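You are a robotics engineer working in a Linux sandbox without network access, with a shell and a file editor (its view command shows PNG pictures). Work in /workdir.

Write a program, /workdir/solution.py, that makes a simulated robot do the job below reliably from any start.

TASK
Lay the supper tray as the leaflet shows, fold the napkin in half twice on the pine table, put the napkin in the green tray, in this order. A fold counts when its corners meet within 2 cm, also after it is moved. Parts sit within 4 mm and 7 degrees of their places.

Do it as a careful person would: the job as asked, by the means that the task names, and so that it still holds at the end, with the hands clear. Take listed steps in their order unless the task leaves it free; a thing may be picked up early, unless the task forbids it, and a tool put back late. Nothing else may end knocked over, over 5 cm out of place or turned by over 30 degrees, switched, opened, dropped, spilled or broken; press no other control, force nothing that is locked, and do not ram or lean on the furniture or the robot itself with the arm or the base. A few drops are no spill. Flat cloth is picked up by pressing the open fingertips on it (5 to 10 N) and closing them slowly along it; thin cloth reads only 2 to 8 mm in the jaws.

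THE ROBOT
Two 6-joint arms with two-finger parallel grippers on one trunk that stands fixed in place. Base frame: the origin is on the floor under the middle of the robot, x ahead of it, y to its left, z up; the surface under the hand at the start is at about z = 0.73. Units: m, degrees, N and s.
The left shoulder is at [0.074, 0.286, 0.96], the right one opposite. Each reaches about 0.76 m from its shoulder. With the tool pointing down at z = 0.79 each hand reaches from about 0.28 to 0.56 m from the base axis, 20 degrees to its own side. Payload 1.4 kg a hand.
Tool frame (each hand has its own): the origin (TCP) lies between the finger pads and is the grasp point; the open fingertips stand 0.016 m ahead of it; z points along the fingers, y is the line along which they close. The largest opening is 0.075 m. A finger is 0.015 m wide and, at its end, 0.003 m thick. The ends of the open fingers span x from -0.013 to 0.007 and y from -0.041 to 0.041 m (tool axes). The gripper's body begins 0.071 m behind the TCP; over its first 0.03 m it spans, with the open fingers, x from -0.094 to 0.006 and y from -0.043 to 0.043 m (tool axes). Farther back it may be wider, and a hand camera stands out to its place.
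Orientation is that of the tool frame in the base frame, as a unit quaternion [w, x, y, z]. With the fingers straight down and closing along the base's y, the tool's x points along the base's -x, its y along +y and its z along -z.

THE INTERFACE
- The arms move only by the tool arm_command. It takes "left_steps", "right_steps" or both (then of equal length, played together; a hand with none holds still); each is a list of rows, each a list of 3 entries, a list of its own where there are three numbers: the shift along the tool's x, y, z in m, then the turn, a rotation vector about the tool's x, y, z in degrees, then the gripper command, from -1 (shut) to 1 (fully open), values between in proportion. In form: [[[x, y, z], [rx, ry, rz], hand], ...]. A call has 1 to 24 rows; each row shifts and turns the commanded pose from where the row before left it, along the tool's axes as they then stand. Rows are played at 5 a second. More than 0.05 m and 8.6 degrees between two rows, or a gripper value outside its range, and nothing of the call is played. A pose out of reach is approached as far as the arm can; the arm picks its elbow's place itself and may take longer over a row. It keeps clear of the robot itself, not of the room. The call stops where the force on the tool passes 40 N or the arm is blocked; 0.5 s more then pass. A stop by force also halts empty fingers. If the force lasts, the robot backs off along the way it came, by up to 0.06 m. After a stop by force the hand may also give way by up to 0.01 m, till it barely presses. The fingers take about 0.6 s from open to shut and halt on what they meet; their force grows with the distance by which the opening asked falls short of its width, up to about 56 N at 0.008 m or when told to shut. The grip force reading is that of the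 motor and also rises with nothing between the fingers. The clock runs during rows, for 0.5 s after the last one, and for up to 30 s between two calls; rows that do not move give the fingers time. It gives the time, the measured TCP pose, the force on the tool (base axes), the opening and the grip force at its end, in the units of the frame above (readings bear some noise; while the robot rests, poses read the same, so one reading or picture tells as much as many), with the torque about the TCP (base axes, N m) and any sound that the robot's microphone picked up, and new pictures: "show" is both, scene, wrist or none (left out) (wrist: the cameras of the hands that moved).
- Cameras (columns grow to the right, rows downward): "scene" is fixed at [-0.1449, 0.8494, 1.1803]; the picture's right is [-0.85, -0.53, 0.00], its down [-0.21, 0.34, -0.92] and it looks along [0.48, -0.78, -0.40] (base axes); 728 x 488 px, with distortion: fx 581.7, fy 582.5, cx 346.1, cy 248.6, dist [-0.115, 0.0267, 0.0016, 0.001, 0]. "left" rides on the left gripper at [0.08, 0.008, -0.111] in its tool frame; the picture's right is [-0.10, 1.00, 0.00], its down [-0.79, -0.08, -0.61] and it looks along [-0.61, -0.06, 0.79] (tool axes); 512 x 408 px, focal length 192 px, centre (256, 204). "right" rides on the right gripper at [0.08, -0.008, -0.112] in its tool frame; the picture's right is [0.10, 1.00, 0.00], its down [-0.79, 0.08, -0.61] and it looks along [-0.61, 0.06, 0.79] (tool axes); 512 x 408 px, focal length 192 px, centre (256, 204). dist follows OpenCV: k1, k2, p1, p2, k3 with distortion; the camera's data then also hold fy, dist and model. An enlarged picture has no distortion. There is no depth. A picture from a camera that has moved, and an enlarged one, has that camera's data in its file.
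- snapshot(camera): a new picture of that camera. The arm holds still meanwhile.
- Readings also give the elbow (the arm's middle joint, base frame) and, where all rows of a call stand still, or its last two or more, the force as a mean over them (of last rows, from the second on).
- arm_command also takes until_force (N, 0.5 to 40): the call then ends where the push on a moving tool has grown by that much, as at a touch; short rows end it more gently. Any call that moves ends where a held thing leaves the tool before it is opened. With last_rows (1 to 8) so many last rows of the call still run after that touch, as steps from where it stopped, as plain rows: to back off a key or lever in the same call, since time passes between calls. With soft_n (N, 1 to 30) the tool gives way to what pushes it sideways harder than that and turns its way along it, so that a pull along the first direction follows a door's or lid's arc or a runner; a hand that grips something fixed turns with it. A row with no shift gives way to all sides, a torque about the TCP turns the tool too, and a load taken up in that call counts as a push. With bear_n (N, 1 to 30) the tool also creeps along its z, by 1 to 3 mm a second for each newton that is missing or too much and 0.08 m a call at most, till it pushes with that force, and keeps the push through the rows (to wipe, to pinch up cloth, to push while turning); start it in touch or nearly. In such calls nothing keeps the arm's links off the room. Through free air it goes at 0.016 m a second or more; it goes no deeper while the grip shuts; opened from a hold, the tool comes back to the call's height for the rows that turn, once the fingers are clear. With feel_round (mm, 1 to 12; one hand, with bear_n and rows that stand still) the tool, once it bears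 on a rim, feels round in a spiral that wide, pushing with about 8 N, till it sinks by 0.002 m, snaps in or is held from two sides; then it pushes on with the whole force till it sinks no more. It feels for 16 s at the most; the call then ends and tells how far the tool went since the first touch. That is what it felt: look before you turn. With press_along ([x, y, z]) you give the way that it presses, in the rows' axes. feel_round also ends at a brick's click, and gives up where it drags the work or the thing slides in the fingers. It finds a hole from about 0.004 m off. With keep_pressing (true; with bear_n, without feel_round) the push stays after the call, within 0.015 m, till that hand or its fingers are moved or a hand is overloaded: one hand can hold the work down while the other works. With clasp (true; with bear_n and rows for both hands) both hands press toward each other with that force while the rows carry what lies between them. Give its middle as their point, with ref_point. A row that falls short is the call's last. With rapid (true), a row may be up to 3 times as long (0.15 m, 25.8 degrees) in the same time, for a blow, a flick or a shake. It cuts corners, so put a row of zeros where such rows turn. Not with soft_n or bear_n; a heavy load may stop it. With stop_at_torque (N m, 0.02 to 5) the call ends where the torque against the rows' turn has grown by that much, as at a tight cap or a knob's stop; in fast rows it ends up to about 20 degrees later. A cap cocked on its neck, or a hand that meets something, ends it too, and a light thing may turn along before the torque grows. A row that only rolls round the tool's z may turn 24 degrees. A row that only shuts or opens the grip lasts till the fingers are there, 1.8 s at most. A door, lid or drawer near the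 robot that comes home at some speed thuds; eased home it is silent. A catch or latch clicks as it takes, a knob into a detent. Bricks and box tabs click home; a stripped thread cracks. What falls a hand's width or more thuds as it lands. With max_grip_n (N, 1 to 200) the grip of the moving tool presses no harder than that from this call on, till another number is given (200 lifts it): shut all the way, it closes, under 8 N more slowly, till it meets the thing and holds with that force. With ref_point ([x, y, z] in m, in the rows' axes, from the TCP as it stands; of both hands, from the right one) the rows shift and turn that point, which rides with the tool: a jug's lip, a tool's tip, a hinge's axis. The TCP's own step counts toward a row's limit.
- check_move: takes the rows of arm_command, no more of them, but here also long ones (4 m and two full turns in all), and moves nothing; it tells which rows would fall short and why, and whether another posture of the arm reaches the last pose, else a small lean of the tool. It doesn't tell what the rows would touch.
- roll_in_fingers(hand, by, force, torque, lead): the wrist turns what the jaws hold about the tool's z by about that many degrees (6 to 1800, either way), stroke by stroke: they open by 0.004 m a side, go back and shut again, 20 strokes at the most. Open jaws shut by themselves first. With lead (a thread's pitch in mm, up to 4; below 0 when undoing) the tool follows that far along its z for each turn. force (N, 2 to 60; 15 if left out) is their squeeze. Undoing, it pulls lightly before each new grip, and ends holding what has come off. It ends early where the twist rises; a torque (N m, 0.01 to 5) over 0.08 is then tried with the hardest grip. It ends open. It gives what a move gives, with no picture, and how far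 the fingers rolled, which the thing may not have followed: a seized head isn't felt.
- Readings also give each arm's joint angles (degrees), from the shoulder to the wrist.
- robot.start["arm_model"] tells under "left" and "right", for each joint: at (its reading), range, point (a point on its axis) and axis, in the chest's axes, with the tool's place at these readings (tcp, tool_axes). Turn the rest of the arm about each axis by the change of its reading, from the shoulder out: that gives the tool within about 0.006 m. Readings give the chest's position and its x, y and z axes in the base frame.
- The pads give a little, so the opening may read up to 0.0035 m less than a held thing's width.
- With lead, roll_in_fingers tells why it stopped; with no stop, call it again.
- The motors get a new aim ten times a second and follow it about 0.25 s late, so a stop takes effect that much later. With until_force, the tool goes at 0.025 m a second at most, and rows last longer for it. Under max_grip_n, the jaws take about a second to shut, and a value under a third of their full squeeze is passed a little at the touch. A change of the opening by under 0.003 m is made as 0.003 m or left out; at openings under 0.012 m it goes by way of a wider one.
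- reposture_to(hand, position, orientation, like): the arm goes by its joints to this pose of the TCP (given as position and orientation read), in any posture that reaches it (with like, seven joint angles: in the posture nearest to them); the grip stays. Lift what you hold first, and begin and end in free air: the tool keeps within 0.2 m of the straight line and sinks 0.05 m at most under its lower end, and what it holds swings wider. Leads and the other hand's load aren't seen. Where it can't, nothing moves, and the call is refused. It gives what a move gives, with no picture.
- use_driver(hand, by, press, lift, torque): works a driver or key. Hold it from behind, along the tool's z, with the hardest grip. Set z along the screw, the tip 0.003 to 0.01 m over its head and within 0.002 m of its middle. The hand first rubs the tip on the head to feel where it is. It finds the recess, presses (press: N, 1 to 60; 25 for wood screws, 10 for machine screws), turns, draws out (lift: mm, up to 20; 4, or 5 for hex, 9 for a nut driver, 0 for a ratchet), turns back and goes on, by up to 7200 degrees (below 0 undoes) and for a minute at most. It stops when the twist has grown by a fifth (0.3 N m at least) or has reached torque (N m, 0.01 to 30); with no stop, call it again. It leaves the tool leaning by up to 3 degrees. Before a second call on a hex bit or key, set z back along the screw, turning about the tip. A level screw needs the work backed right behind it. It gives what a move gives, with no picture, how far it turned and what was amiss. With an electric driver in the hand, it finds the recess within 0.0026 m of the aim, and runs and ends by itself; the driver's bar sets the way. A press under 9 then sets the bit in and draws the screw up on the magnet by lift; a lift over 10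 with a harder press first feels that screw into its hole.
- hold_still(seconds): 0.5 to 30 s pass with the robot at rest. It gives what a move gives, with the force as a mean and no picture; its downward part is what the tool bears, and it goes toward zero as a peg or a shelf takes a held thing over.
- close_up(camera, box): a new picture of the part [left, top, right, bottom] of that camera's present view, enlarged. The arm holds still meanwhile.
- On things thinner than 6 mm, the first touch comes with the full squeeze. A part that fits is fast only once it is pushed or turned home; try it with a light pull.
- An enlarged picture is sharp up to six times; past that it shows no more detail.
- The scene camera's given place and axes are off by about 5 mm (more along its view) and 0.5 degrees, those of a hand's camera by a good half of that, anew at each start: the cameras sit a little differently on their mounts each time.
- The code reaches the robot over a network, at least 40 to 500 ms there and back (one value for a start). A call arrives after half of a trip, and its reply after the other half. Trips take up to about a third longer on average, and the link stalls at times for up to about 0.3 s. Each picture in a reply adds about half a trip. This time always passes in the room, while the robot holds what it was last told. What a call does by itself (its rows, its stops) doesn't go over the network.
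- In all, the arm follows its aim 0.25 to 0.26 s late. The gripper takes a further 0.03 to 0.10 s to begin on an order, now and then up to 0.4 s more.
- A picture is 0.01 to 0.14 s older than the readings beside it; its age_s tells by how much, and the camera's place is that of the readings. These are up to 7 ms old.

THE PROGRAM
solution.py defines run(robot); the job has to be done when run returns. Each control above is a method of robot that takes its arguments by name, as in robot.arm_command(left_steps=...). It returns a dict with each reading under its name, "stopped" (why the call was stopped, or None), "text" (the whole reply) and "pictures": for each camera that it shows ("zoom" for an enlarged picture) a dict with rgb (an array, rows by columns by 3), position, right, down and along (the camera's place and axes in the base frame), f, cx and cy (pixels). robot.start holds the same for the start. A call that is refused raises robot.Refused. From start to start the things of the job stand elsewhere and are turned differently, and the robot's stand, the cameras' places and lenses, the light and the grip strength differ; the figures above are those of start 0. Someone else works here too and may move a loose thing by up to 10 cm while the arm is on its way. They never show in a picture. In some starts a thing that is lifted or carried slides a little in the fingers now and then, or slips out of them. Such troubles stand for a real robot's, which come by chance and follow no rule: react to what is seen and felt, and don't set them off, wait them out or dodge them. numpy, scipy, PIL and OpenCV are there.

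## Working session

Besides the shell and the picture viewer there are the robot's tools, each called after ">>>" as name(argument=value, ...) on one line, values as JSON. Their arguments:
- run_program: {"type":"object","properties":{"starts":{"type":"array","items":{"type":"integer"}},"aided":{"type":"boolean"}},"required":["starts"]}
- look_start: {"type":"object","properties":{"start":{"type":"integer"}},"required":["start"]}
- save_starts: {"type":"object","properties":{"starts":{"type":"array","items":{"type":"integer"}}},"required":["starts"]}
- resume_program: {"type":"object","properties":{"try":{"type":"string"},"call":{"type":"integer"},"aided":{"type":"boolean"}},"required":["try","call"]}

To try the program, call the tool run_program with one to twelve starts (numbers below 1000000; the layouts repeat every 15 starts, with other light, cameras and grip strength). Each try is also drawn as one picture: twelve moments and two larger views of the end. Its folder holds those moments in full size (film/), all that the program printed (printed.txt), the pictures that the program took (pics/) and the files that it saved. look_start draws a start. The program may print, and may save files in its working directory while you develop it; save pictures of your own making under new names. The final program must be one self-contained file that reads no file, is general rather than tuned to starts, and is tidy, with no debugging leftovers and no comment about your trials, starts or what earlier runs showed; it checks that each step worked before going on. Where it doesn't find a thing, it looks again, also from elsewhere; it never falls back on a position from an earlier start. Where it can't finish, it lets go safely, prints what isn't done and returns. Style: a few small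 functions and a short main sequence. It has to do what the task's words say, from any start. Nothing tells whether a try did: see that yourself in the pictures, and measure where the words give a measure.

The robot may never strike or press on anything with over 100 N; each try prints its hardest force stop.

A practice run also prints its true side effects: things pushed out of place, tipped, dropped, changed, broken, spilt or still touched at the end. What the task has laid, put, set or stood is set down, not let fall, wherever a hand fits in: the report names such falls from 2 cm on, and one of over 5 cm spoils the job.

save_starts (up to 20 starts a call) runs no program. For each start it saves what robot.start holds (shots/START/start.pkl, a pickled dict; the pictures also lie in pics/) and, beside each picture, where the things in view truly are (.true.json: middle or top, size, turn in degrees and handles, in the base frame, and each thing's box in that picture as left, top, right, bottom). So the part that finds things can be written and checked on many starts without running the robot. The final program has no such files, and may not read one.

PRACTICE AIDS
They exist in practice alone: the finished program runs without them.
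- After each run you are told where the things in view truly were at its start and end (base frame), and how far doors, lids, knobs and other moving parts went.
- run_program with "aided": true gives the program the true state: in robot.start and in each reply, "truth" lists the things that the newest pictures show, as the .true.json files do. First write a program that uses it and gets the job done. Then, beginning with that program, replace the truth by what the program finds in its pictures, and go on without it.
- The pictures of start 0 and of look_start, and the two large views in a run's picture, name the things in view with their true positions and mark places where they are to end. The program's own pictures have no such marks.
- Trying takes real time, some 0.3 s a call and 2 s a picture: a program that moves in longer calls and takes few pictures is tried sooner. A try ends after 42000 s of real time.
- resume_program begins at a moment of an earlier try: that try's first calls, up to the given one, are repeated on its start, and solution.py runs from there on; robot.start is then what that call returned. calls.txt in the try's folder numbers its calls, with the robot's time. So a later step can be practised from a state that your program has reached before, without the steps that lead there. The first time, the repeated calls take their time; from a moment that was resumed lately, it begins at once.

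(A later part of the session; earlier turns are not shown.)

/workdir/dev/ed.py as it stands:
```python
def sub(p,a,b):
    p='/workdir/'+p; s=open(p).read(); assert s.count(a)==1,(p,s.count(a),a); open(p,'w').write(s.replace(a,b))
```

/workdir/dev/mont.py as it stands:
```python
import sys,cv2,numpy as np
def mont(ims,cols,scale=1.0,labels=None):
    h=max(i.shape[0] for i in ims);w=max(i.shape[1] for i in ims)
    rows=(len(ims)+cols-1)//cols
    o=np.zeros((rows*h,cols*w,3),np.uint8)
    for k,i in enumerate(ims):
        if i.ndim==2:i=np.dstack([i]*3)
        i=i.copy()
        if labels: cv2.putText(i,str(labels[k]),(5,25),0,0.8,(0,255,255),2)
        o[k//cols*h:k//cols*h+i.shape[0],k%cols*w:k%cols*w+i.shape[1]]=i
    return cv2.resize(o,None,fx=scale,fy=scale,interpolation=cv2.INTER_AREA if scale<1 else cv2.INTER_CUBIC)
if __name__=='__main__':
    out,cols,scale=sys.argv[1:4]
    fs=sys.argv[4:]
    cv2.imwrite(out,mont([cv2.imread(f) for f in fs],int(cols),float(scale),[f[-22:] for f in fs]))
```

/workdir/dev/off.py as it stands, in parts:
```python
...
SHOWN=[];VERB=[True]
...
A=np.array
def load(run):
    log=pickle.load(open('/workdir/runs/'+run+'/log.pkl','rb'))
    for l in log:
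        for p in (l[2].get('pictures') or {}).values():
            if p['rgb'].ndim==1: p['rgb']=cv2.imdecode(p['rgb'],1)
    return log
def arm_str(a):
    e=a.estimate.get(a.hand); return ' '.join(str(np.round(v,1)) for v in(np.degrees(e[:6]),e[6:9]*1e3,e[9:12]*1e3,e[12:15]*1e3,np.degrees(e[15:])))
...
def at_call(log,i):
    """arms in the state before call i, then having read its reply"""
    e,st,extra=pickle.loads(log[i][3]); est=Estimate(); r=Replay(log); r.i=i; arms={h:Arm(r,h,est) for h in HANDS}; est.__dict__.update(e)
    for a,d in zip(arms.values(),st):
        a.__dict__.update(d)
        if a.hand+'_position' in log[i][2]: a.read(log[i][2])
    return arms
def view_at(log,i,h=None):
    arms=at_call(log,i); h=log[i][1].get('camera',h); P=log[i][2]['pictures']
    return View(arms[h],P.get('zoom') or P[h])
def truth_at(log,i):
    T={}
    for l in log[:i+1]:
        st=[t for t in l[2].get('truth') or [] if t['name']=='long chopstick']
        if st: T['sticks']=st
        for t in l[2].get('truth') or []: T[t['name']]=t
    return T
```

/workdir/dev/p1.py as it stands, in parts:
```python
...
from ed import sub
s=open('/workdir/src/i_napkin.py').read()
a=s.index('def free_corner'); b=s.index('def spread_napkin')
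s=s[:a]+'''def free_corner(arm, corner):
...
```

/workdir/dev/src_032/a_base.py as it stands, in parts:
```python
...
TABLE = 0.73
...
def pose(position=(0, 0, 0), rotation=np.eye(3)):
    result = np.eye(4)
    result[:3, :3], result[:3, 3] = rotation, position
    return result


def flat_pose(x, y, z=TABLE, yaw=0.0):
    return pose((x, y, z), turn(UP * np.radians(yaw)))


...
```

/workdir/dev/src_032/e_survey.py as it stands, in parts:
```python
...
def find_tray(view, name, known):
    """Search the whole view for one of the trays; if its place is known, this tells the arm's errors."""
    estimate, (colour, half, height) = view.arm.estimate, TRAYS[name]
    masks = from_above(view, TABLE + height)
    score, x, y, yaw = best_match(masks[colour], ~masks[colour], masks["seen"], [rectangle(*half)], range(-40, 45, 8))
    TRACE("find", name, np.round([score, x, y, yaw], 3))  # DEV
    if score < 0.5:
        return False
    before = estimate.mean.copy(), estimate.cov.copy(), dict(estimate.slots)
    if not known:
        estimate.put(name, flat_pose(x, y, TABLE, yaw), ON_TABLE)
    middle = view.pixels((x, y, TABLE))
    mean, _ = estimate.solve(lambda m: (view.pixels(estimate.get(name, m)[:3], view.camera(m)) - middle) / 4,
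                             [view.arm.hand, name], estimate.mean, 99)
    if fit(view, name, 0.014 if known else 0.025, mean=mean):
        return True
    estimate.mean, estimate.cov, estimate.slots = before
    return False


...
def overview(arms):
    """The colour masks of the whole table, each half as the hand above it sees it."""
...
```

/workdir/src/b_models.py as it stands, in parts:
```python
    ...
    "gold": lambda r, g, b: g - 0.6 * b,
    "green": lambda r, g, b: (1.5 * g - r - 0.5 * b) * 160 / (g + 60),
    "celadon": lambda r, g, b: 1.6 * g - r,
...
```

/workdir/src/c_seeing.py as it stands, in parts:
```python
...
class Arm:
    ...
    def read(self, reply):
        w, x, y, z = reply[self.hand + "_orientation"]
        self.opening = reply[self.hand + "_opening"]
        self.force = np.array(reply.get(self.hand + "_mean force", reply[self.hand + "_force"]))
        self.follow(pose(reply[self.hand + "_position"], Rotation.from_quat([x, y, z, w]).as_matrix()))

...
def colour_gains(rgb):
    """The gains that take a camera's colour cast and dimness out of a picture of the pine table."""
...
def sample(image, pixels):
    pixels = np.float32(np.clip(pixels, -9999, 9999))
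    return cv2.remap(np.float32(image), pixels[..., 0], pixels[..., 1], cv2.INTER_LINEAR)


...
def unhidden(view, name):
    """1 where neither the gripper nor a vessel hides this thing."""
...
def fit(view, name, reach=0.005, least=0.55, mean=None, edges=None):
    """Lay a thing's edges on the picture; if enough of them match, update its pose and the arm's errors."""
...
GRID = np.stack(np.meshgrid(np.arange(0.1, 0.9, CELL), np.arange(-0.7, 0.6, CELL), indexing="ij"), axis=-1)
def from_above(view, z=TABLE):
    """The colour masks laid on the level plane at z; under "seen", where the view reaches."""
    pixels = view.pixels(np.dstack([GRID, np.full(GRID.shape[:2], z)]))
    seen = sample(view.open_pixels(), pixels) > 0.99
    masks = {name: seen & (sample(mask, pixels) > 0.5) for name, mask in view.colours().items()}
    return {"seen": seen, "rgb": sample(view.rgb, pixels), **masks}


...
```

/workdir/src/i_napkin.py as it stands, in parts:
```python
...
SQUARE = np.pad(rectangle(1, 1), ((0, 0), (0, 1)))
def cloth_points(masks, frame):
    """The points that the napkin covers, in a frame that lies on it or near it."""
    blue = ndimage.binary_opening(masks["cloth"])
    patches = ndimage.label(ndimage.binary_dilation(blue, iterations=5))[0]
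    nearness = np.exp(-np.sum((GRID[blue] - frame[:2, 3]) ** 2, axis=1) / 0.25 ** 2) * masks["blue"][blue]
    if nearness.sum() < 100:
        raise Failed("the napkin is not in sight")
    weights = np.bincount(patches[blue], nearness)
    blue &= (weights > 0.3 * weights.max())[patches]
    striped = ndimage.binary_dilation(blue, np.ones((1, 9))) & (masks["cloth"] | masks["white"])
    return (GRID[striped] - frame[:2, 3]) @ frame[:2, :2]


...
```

View /workdir/dev/m1.jpg

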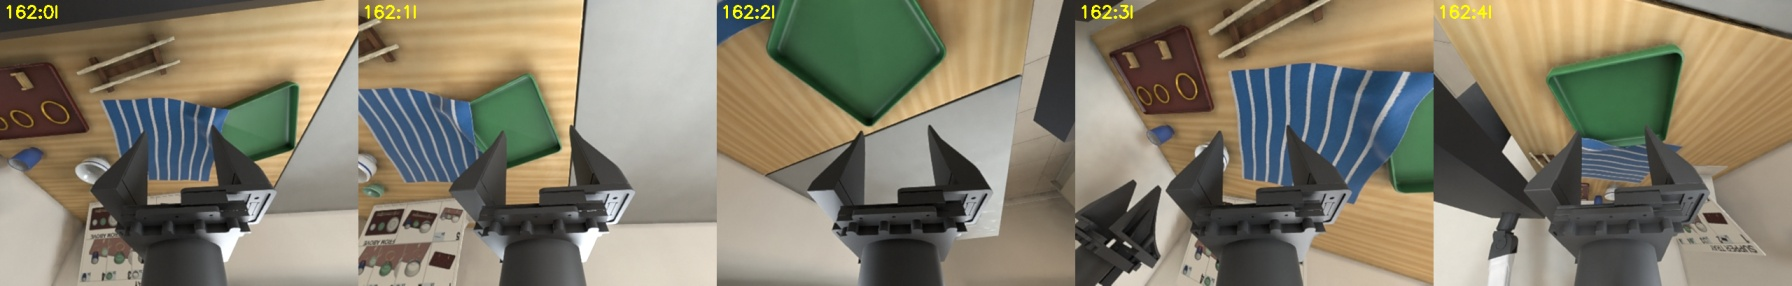

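```bash
cd /workdir/dev && cat > t64.py <<'EOF'
exec(open("off.py").read())
log=load('034_start162'); v=view_at(log,4,'left'); print(arm_str(v.arm)); print(find_tray(v,'green tray',True))
v=view_at(log,4,'left'); print(fit(v,'green tray',.025)); print(arm_str(v.arm))
v=view_at(log,1,'left'); print(find_tray(v,'green tray',True))
v=view_at(log,231,'left'); print(fit(v,'green tray',.02))
cv2.imwrite('m1.jpg',mont([s[:500,200:900] if i<3 else s[:500,:700] for i,s in enumerate(SHOWN)],2,1,list('abcd')))
EOF
python3 t64.py; for d in ../runs/03[24]_*; do echo $(basename $d) $(sed -n '1,/leaflet/p' $d/out.txt | grep "fit l green" | awk '{printf "%d/%d ",$7,$5}'); done | cut -c10-
```

```text
[-0.1  1.4  0.5 -0.7  0.  -0.2] [ 8.8 -4.1 12.8] [10.7  7.2 -2.3] [ 3.   2.3 -1.4] [-0.   0.6 -0. ]
   find green tray [ 0.889  0.426  0.212 16.   ]
   fit green tray 63 20 17 0.29
False
   fit green tray 62 58 55 0.11
True
[ 0.   0.6  2.  -1.2 -0.1  1.2] [ 1.4 -2.5  3.6] [  3.2   3.7 -11.5] [ 1.7  1.4 -3.2] [0.1 0.2 0. ]
   find green tray [ 0.878  0.414  0.202 16.   ]
   fit green tray 35 22 20 0.06
True
   fit green tray 26 25 24 0.09
True
136 78/78 82/93 70/76 62/66 48/48
137 47/47 96/96 66/70 72/72 71/73
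138 47/47 95/95 70/70 62/62 52/52
139 42/42 49/49 91/92 73/73 72/72
140 41/41 61/61 93/93 71/71 69/69
141 31/32 50/50 90/90 70/70 52/52
142 31/31 29/30 67/67 73/73 52/52
144 37/40 54/54 68/68 70/70 52/52
145 43/43 64/64 67/67 60/61
147 46/55 32/38 66/66 57/62 71/78
148 49/49 95/95 71/71 62/62 52/52
149 47/47 94/94 63/63 70/70 73/73
150 38/38 28/28 66/66 70/70 74/74
151 42/42 76/87 68/73 60/64 47/47
152 45/45 95/95 67/71 71/71 74/74
153 48/48 95/95 71/71 61/61 52/52
154 43/43 52/52 89/89 72/72 71/71
156 33/34 50/50 91/91 71/71 52/52
158 73/73 93/93 71/71 65/65 52/52
160 43/43 64/64 67/67 53/61 47/47
161 33/33 74/74 70/70 56/56 44/44
162 39/49 20/35 72/72 17/63 71/77
163 42/42 95/95 71/71 62/62 52/52
164 45/45 94/94 61/61 70/70 71/71
```

View /workdir/dev/m1.jpg

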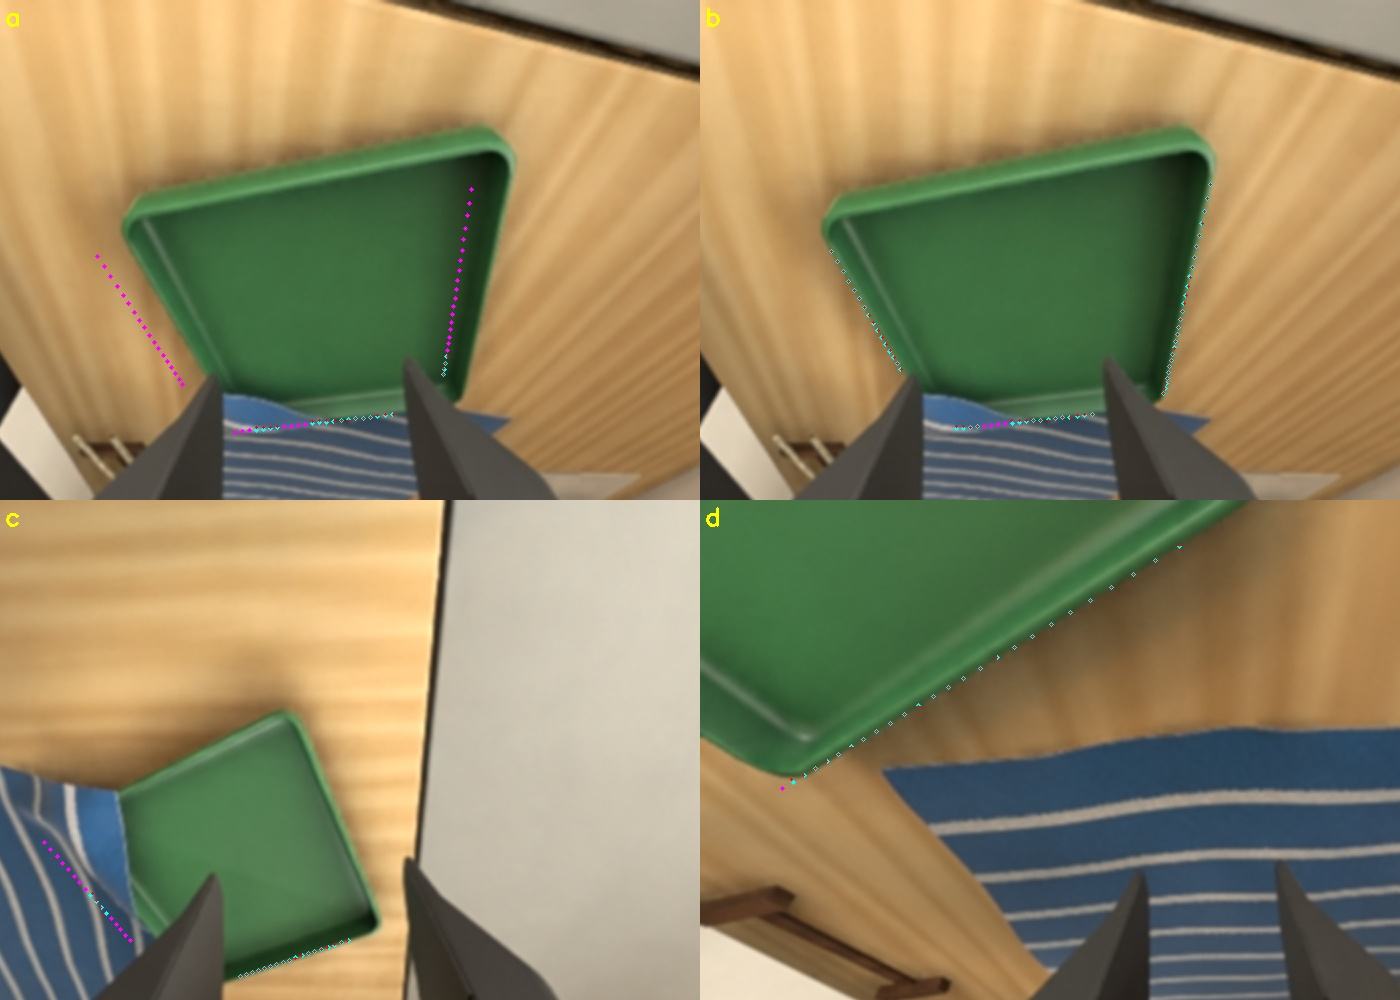

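```bash
cd /workdir/dev && cp -r ../src src_034 && python3 - <<'EOF'
from ed import sub
sub('src/b_models.py','* 160 / (g + 60)','* 70 / (g + 60)')
sub('src/e_survey.py','    if fit(view, name, 0.014 if known else 0.025, mean=mean):','    if (known and fit(view, name, 0.014, mean=mean)) or fit(view, name, 0.025, mean=mean):')
sub('src/c_seeing.py','''    return {"seen": seen, "rgb"''','''    masks["cloth"] &= sample(cv2.erode(unhidden(view, "napkin"), None), pixels) > 0.99
    return {"seen": seen, "rgb"''')
sub('src/i_napkin.py',' * masks["blue"][blue]',' * (masks["blue"][blue] + 0.25)')
EOF
cat > t65.py <<'EOF'
# cache overview masks with the true corners
exec(open("off.py").read())
import re
VERB[0]=False; D=[]
for d in sorted(glob.glob('/workdir/runs/03[24]_*')):
    txt=open(d+'/out.txt').read(); log=None
    ms=list(re.finditer(r'   corners ',txt))
    for m in ms if len(ms)<12 else ms[:4]+ms[-3:]:
        log=log or pickle.load(open(d+'/log.pkl','rb'))
        c=int(re.findall(r'^#(\d+)',txt[:m.start()],re.M)[-1])
        for p in log[c][2]['pictures'].values(): p['rgb']=cv2.imdecode(p['rgb'],1)
        arms=list(at_call(log,c).values()); move=lambda *a,**k:log[c][2]
        for a in arms: a.gains=colour_gains(log[0][2]['pictures'][a.hand]['rgb'])
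        M=overview(arms); t=truth_at(log,c)
        D.append((d[-12:],c,{k:np.packbits(M[k]) for k in('cloth','blue','white','wood','seen')},t['napkin'],arms[0].estimate.__dict__))
pickle.dump(D,open('ov.pkl','wb')); print(len(D))
EOF
python3 t65.py; cat > t66.py <<'EOF'
exec(open("off.py").read())
D=pickle.load(open('ov.pkl','rb')); R={}
for d,c,M,t,e in D:
    if t['lies_open']<.96 or t['top_z']>.748: continue
    M={k:np.unpackbits(v)[:GRID[...,0].size].reshape(GRID.shape[:2])>0 for k,v in M.items()}
    T=A(t['own_corners'])[[1,2,3,0],:2]; near=np.r_[T.mean(0),TABLE]; P=cloth_points(M,pose(near))+near[:2]
    yaw=(cv2.minAreaRect(np.float32(P))[2]+45)%90-45; Q=flat_pose(0,0,0,yaw)[:2,:2]; L=P@Q
    ex=L[(L@SQUARE[:,:2].T).argmax(0)]
    est={'old':ex+.003*SQUARE[:,:2]}
    for r in (.015,.025,.04):
        est[r]=A([s*(L[np.linalg.norm(L-x,axis=1)<r]*s).max(0)+.002*s for x,s in zip(ex,SQUARE[:,:2])])
    for k,v in est.items():
        v=v@Q.T; R.setdefault(k,[]).append([np.linalg.norm(v[i]-v[j])-np.linalg.norm(T[i]-T[j]) for i,j in((0,3),(1,2),(0,2),(1,3),(0,1),(2,3))])
for k,v in R.items(): v=A(v)*1e3; print(k,len(v),v.mean(0).round(1),v.std(0).round(1),v.min(0).round())
EOF
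python3 t66.py; cd ..; for d in runs/03[24]_*; do echo $(basename $d) $(grep -A8 "napkin pinched" $d/out.txt | grep " side " | awk '{printf "%d(%d) ",$3+$4,$4-$3}'); done | cut -c10- | awk 'NF>1' | tr '\n' ';'
```

```text
157
old 76 [ 3.1  4.6  4.1 -3.9 -0.2 -7.5] [5.9 4.4 7.  4.  2.7 6.1] [ -3.  -2.  -3. -33.  -7. -56.]
0.015 76 [ 4.7  6.6  6.6 -0.6  1.  -4.1] [5.4 4.6 7.2 3.9 2.4 6.1] [  0.  -1.  -2. -28.  -6. -53.]
0.025 76 [ 5.1  7.1  7.5  0.1  1.3 -3. ] [5.4 4.7 7.3 3.9 2.5 6.2] [  0.   3.   0. -28.  -5. -53.]
0.04 76 [ 5.3  7.5  7.8  0.5  1.5 -2.8] [5.4 4.8 7.4 4.  2.6 6.3] [  1.   3.   1. -28.  -5. -53.]
136 -2(290) -5(281);137 -7(285) -4(284);138 -4(286) -1(281);139 -1(285) 34(294);140 -2(272) -6(278);141 -5(281) -5(279);142 -2(290) -7(283);144 -6(286) -7(281);147 -6(286) -3(285);148 -4(288) -1(283);149 -4(290) -8(282);150 -2(290) -2(284);151 -4(290) -6(282);152 -6(284) -22(302);153 -1(287) -3(283);154 -5(295) -2(280);158 0(286) -4(282);161 0(284) -4(282);162 -24(274) -6(288) -20(272) -7(287) -22(270) -6(286);163 -4(288) -4(282);164 -2(294) -6(284);
```

```bash
cd /workdir; cat src/h_touch.py src/i_napkin.py
```

```text
# ---------------------------------------------------------------- touching the cloth

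STIFFNESS = np.array([80, 80, 80, 11, 10, 10])    # of the joints, in N m for each radian


def tip(arm):
    return apply(arm.tool(), (0, 0, TIP))


def bearing(arm, target, force, torque=0.0):
    """The command under which the fingertips, held up at this pose, press straight down with that force."""
    joints = arm.joints_for(target)[0]
    jacobian = arm.chain.forward(joints + arm.estimate.get(arm.hand)[:6])[1]
    torques = jacobian.T @ np.r_[-force * UP, torque + np.cross(TIP * target[:3, 2], -force * UP)]
    return arm.chain.forward(joints + torques / STIFFNESS)[0]


def stroke(plans, **options):
    """Lead each arm through its rows of (pose, opening, downward force)."""
    if min(arm.room(target) for arm, plan in plans.items() for target, _, _ in plan) < 0:
        raise Failed("a pose is out of reach")
    for arm, plan in plans.items():
        arm.load = max(arm.load, *(force for _, _, force in plan))
    reply = play({arm: [(bearing(arm, target, force), opening) for target, opening, force in plan]
                  for arm, plan in plans.items()}, **options)
    if reply["stopped"]:
        raise Failed(f"a stroke was stopped: {reply['stopped']}")
    for arm, plan in plans.items():
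        arm.load = plan[-1][2]
    return reply


def feel_height(arm, height):
    """Take in that the fingertips rest this high above the table."""
    def residuals(mean):
        return (apply(arm.tool(mean=mean), (0, 0, TIP))[2:] - TABLE - height) / 0.0006
    arm.estimate.update(residuals, [arm.hand, arm.slack], 12)


def ease_of(arm, target, opening):
    """1 where the joints and the hand's body have room to spare at this pose, 0 or less where they have none."""
    hand = hand_points(opening)
    body = apply(target, hand[hand[:, 2] < -0.03])
    gap = min(clearance(arm.estimate, body), box_gaps(arm.estimate, body, BOXES).min(), body[:, 2].min() - TABLE)
    return min(arm.room(target) / 22, gap / 0.01, 1)


def easiest(arm, choices, opening):
    """Of these choices of fingertip points and tool axes, the first that is reached with ease, or else the best."""
    merits = []
    for points, axes in choices:
        merits.append(min(ease_of(arm, tips_at(point, axes), opening) for point in points))
        if merits[-1] == 1:
            break
    TRACE("reaching", arm.hand, int(np.argmax(merits)), round(max(merits), 2))  # DEV
    if max(merits) < 0.1:
        raise Failed("the napkin is out of reach")
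    return choices[np.argmax(merits)]


def reaching(arm, points, choices, opening):
    """Which of these tool axes suit all the points."""
    return easiest(arm, [(points, axes) for axes in choices], opening)[1]


def hover(targets, opening):
    """Bring the hands above these poses; what each sees from there."""
    roomy = all(arm.room(shifted(target, 0.07 * UP)) > 0 for arm, target in targets.items())
    reply = move({arm: [shifted(target, height * UP) for height in [0.07] * roomy + [HOVER]]
                  for arm, target in targets.items()}, opening=opening, show="wrist")
    return {arm: look(arm, reply) for arm in targets}


def press(targets, force):
    """Set the fingertips down at these poses and let them bear on the table."""
    move({arm: [shifted(target, 0.022 * UP)] for arm, target in targets.items()}, step=0.02, max_grip_n=200)
    stages = list(zip((0.012, 0.005, 0, 0, 0, 0), np.array([0, 0, 0, 1, 2, 3]) * force / 3))
    stroke({arm: [(shifted(target, height * UP), arm.asked, load) for height, load in stages]
            for arm, target in targets.items()})
    TRACE("drift", "press", targets)  # DEV


def ease_off(targets, *heights):
    """Take the load off the fingertips, which press at these poses, and raise them."""
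    TRACE("drift", "ease", targets)  # DEV
    stroke({arm: [(target, arm.asked, arm.load / 2)]
            + [(shifted(target, height * UP), arm.asked, 0) for height in (0, *heights)]
            for arm, target in targets.items()})


def shut(arms, height, **options):
    """Shut the jaws on the gathered cloth, with the fingertips clear of the table so that they draw no more in."""
    if max(abs(tip(arm)[2] - TABLE - height) for arm in arms) > 0.0015:
        steer({arm: shifted(arm.tool(), (TABLE + height - tip(arm)[2]) * UP) for arm in arms})
    reply = grip(arms, 0.0, 4, **options)
    TRACE("HELD", [round(a.opening * 1e3, 1) for a in arms], [float(round((tip(a)[2] - TABLE) * 1e3, 1)) for a in arms])  # DEV
    return reply


def check_held(arms):
    if min(arm.opening for arm in arms) < 0.0004:
        raise Failed("the napkin is not in the fingers")


# ---------------------------------------------------------------- spreading the napkin

# The napkin's corners in its own frame: far left, near left, near right, far right.
SQUARE = np.pad(rectangle(1, 1), ((0, 0), (0, 1)))


def cloth_points(masks, frame):
    """The points that the napkin covers, in a frame that lies on it or near it."""
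    blue = ndimage.binary_opening(masks["cloth"])
    patches = ndimage.label(ndimage.binary_dilation(blue, iterations=5))[0]
    nearness = np.exp(-np.sum((GRID[blue] - frame[:2, 3]) ** 2, axis=1) / 0.25 ** 2) * (masks["blue"][blue] + 0.25)
    if nearness.sum() < 100:
        raise Failed("the napkin is not in sight")
    weights = np.bincount(patches[blue], nearness)
    blue &= (weights > 0.3 * weights.max())[patches]
    striped = ndimage.binary_dilation(blue, np.ones((1, 9))) & (masks["cloth"] | masks["white"])
    return (GRID[striped] - frame[:2, 3]) @ frame[:2, :2]


def expect_napkin(arms, near):
    arms[0].estimate.reset("napkin", near, [0.1] * 3)


def find_napkin(arms):
    """The napkin's corners, and which of them lie clear of other things."""
    estimate = arms[0].estimate
    near = estimate.get("napkin")
    points = cloth_points(overview(arms), pose(near))
    yaw = (cv2.minAreaRect(np.float32(points))[2] + 45) % 90 - 45
    farthest = (points @ apply(flat_pose(0, 0, 0, yaw), SQUARE)[:, :2].T).argmax(axis=0)
    corners = np.c_[points[farthest] + near[:2], np.full(4, TABLE)] + 0.003 * SQUARE    # blur rounds them off
    clear = box_gaps(estimate, corners + 0.01 * UP, ["green tray", "stand"]) > 0.003
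    TRACE("corners", corners, clear)  # DEV
    return corners, clear


def frame_of(corners, model, weights=(1, 1, 1, 1)):
    """The level frame in which the model's corners come nearest to these."""
    middles = [np.average(points, axis=0, weights=weights) for points in (corners, model)]
    seen, own = ((points - middle) @ (1, 1j, 0) for points, middle in zip((corners, model), middles))
    return flat_pose(*middles[0], np.angle(np.sum(weights * seen * own.conj()), deg=True)) @ pose(-middles[1])


def free_place(estimate, half, gaps, wish, stiffness):
    """The frame near the wish where a rectangle best keeps these gaps, and by how much it beats the wish."""
    def cost(middles, yaw):
        total = (middles - wish[:2, 3]) ** 2 @ stiffness + (0.0009 * yaw) ** 2
        total += 0.2 * np.maximum(middles[:, 0] - 0.56, 0) ** 2
        for name in gaps.keys() & estimate.slots.keys():
            other = estimate.where(name)
            axes = np.c_[flat_pose(0, 0, 0, yaw)[:2, :2], other[:2, :2]]
            apart = np.abs((middles - other[:2, 3]) @ axes) - np.abs(axes.T @ axes) @ np.r_[half, BOXES[name].half]
            total += np.maximum(gaps[name] - apart.max(axis=1), 0) ** 2
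        return np.sqrt(total.min()), *middles[total.argmin()], yaw

    nearby = GRID[np.abs(GRID - wish[:2, 3]).max(axis=2) < 0.15]
    least, x, y, yaw = min(cost(nearby, yaw) for yaw in range(-20, 21))
    return flat_pose(x, y, TABLE, yaw), cost(wish[None, :2, 3], yaw_of(wish[:3, 0]))[0] - least


def pull(ways):
    """Press each hand's fingertips on the cloth and draw it along one of that hand's ways, from begin to end."""
    starts, shifts, force = {}, {}, 5
    for arm, own in ways.items():
        choices = [([begin, end, begin + HOVER * UP, end + HOVER * UP],
                    pointing(yaw_of(end - arm.chain.points[0]) + arm.side * aside, tilt))
                   for begin, end in own for aside in (0, 30) for tilt in (15, 5, 25, 35, 45)]
        (begin, end, *_), axes = easiest(arm, choices, 0.014)
        # The soft joints trail by some millimetres.
        starts[arm], shifts[arm] = tips_at(begin + CLOTH * UP, axes), end - begin + 0.007 * unit(end - begin)
    shares = np.linspace(0, 1, 3 + int(max(map(np.linalg.norm, shifts.values())) / 0.008))[1:]
    hover(starts, 0.014)
    press(starts, force)
    # Going ahead before going aside clears the tray's corner.
    stroke({arm: [(shifted(starts[arm], shift * share ** np.array([0.8, 1.5, 1])), arm.asked, force)
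                  for share in shares] for arm, shift in shifts.items()})
    ease_off({arm: shifted(starts[arm], shift) for arm, shift in shifts.items()}, 0.008, 0.025, HOVER)


def stretch(arms, corners, place, pair):
    """Draw a left and a right corner of the napkin to where they belong when it lies flat in this place."""
    ways = {}
    for arm, i in zip(arms, pair):
        shift = apply(place, SQUARE[i] * NAPKIN / 2) - corners[i]
        spots = [corners[i] - place[:3, :3] @ (SQUARE[i] * (inset, 0.028, 0)) for inset in (0.028, 0.05, 0.075)]
        ways[arm] = [(spot, spot + share * shift) for share in (1, 0.6) for spot in spots]
    pull(ways)


def slide(arms, frame, place):
    """Draw the flat napkin from one place to the other."""
    ahead = (place - frame)[0, 3] > -0.005
    pull({arm: [(apply(frame, (x, y, 0)), apply(place, (x, y, 0)))
                for x in ((0.06, 0.09, 0.03, 0) if ahead else (-0.04, 0)) for y in sides]
          for arm, sides in zip(arms, ((0.09, 0.06), (-0.13,)))})


def free_corner(arm, corner):
    """Free a corner that is caught in the green tray's wall: pinch it, and lever the fingers against the rim."""
    foot, wide, force = pose(corner, arm.estimate.where("green tray")[:3, :3]), 0.05, 10
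    pinch = {arm: foot @ tips_at(np.array([0.012, -0.04, CLOTH]), pointing(0, 10))}
    hover(pinch, wide)
    press(pinch, force)
    TRACE("tips", arm)  # DEV
    rub(pinch, 0.022)
    rub(pinch, 0.0)
    TRACE("tips", arm)  # DEV
    for torque in (0.5, 0.5, 0.7, 0.7, 0.7, 1, 1.3, 1.6, 1.9, 2.2):
        lean = -np.degrees(np.arcsin(arm.tool()[:3, 2] @ foot[:3, 1]))
        TRACE("NOTE lever", torque, round(lean, 1), arm.opening, np.round(apply(np.linalg.inv(foot), tip(arm)) * 1e3))  # DEV
        target = foot @ tips_at(np.array([0.012, -0.025, CLOTH]), leaned(pointing(0, 10), -LEFT, lean + 3))
        if lean > 40 or play({arm: [(bearing(arm, target, force, -torque * foot[:3, 0]), 0.0)] * 2}, rapid=True)["stopped"]:
            break
        TRACE("tips", arm)  # DEV
        TRACE("caught")  # DEV
    arm.load = 0.0
    move({arm: [shifted(arm.tool(), 0.005 * UP)]})
    grip([arm], 0.016)
    move({arm: [shifted(pinch[arm], (0, -0.01, HOVER))]})
    TRACE("tips", arm)  # DEV
    TRACE("caught")  # DEV


def spread_napkin(arms, rucked=False):
    """Draw the napkin flat and clear of the other things; its frame."""
    estimate, model = arms[0].estimate, SQUARE * NAPKIN / 2
    gaps = {"green tray": 0.018, "tray": 0.002, "stand": 0.014, "leaflet": 0.012}
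    corners, levered = np.zeros((4, 3)), 0
    for pulls in range(9):
        before, (corners, clear) = corners, find_napkin(arms)
        frame = frame_of(corners, model, clear + 0.05)
        place, gain = free_place(estimate, model[0, :2], gaps, frame, (0.002, 0.002))
        caught = (np.linalg.norm(corners - before, axis=1) < 0.006) & (box_gaps(estimate, corners, ["green tray"]) < 0.003)
        slack, *pair = max((clear[i] * clear[j] * (np.linalg.norm(model[i] - model[j])
                                                   - np.linalg.norm(corners[i] - corners[j])), i, j)
                           for i, j in itertools.product((0, 1), (2, 3)))
        TRACE("NOTE spread", np.round(difference(frame, place)[[0, 1, 5]] * [1e3, 1e3, 57.3]), "gain", round(gain * 1e3), "slack", round(slack * 1e3), pair, "caught" * int(caught.any()))  # DEV
        if caught.any():
            levered += 1
            if levered > 2:
                raise RuntimeError("stuck")
            free_corner(arms[0], corners[caught][0])
        elif slack > 0.014 + 0.001 * pulls or (rucked and not pulls):
            stretch(arms, corners, place, pair)
        elif gain > 0.008 + 0.001 * pulls:
            slide(arms, frame, place)
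        else:
            break
    return frame
```

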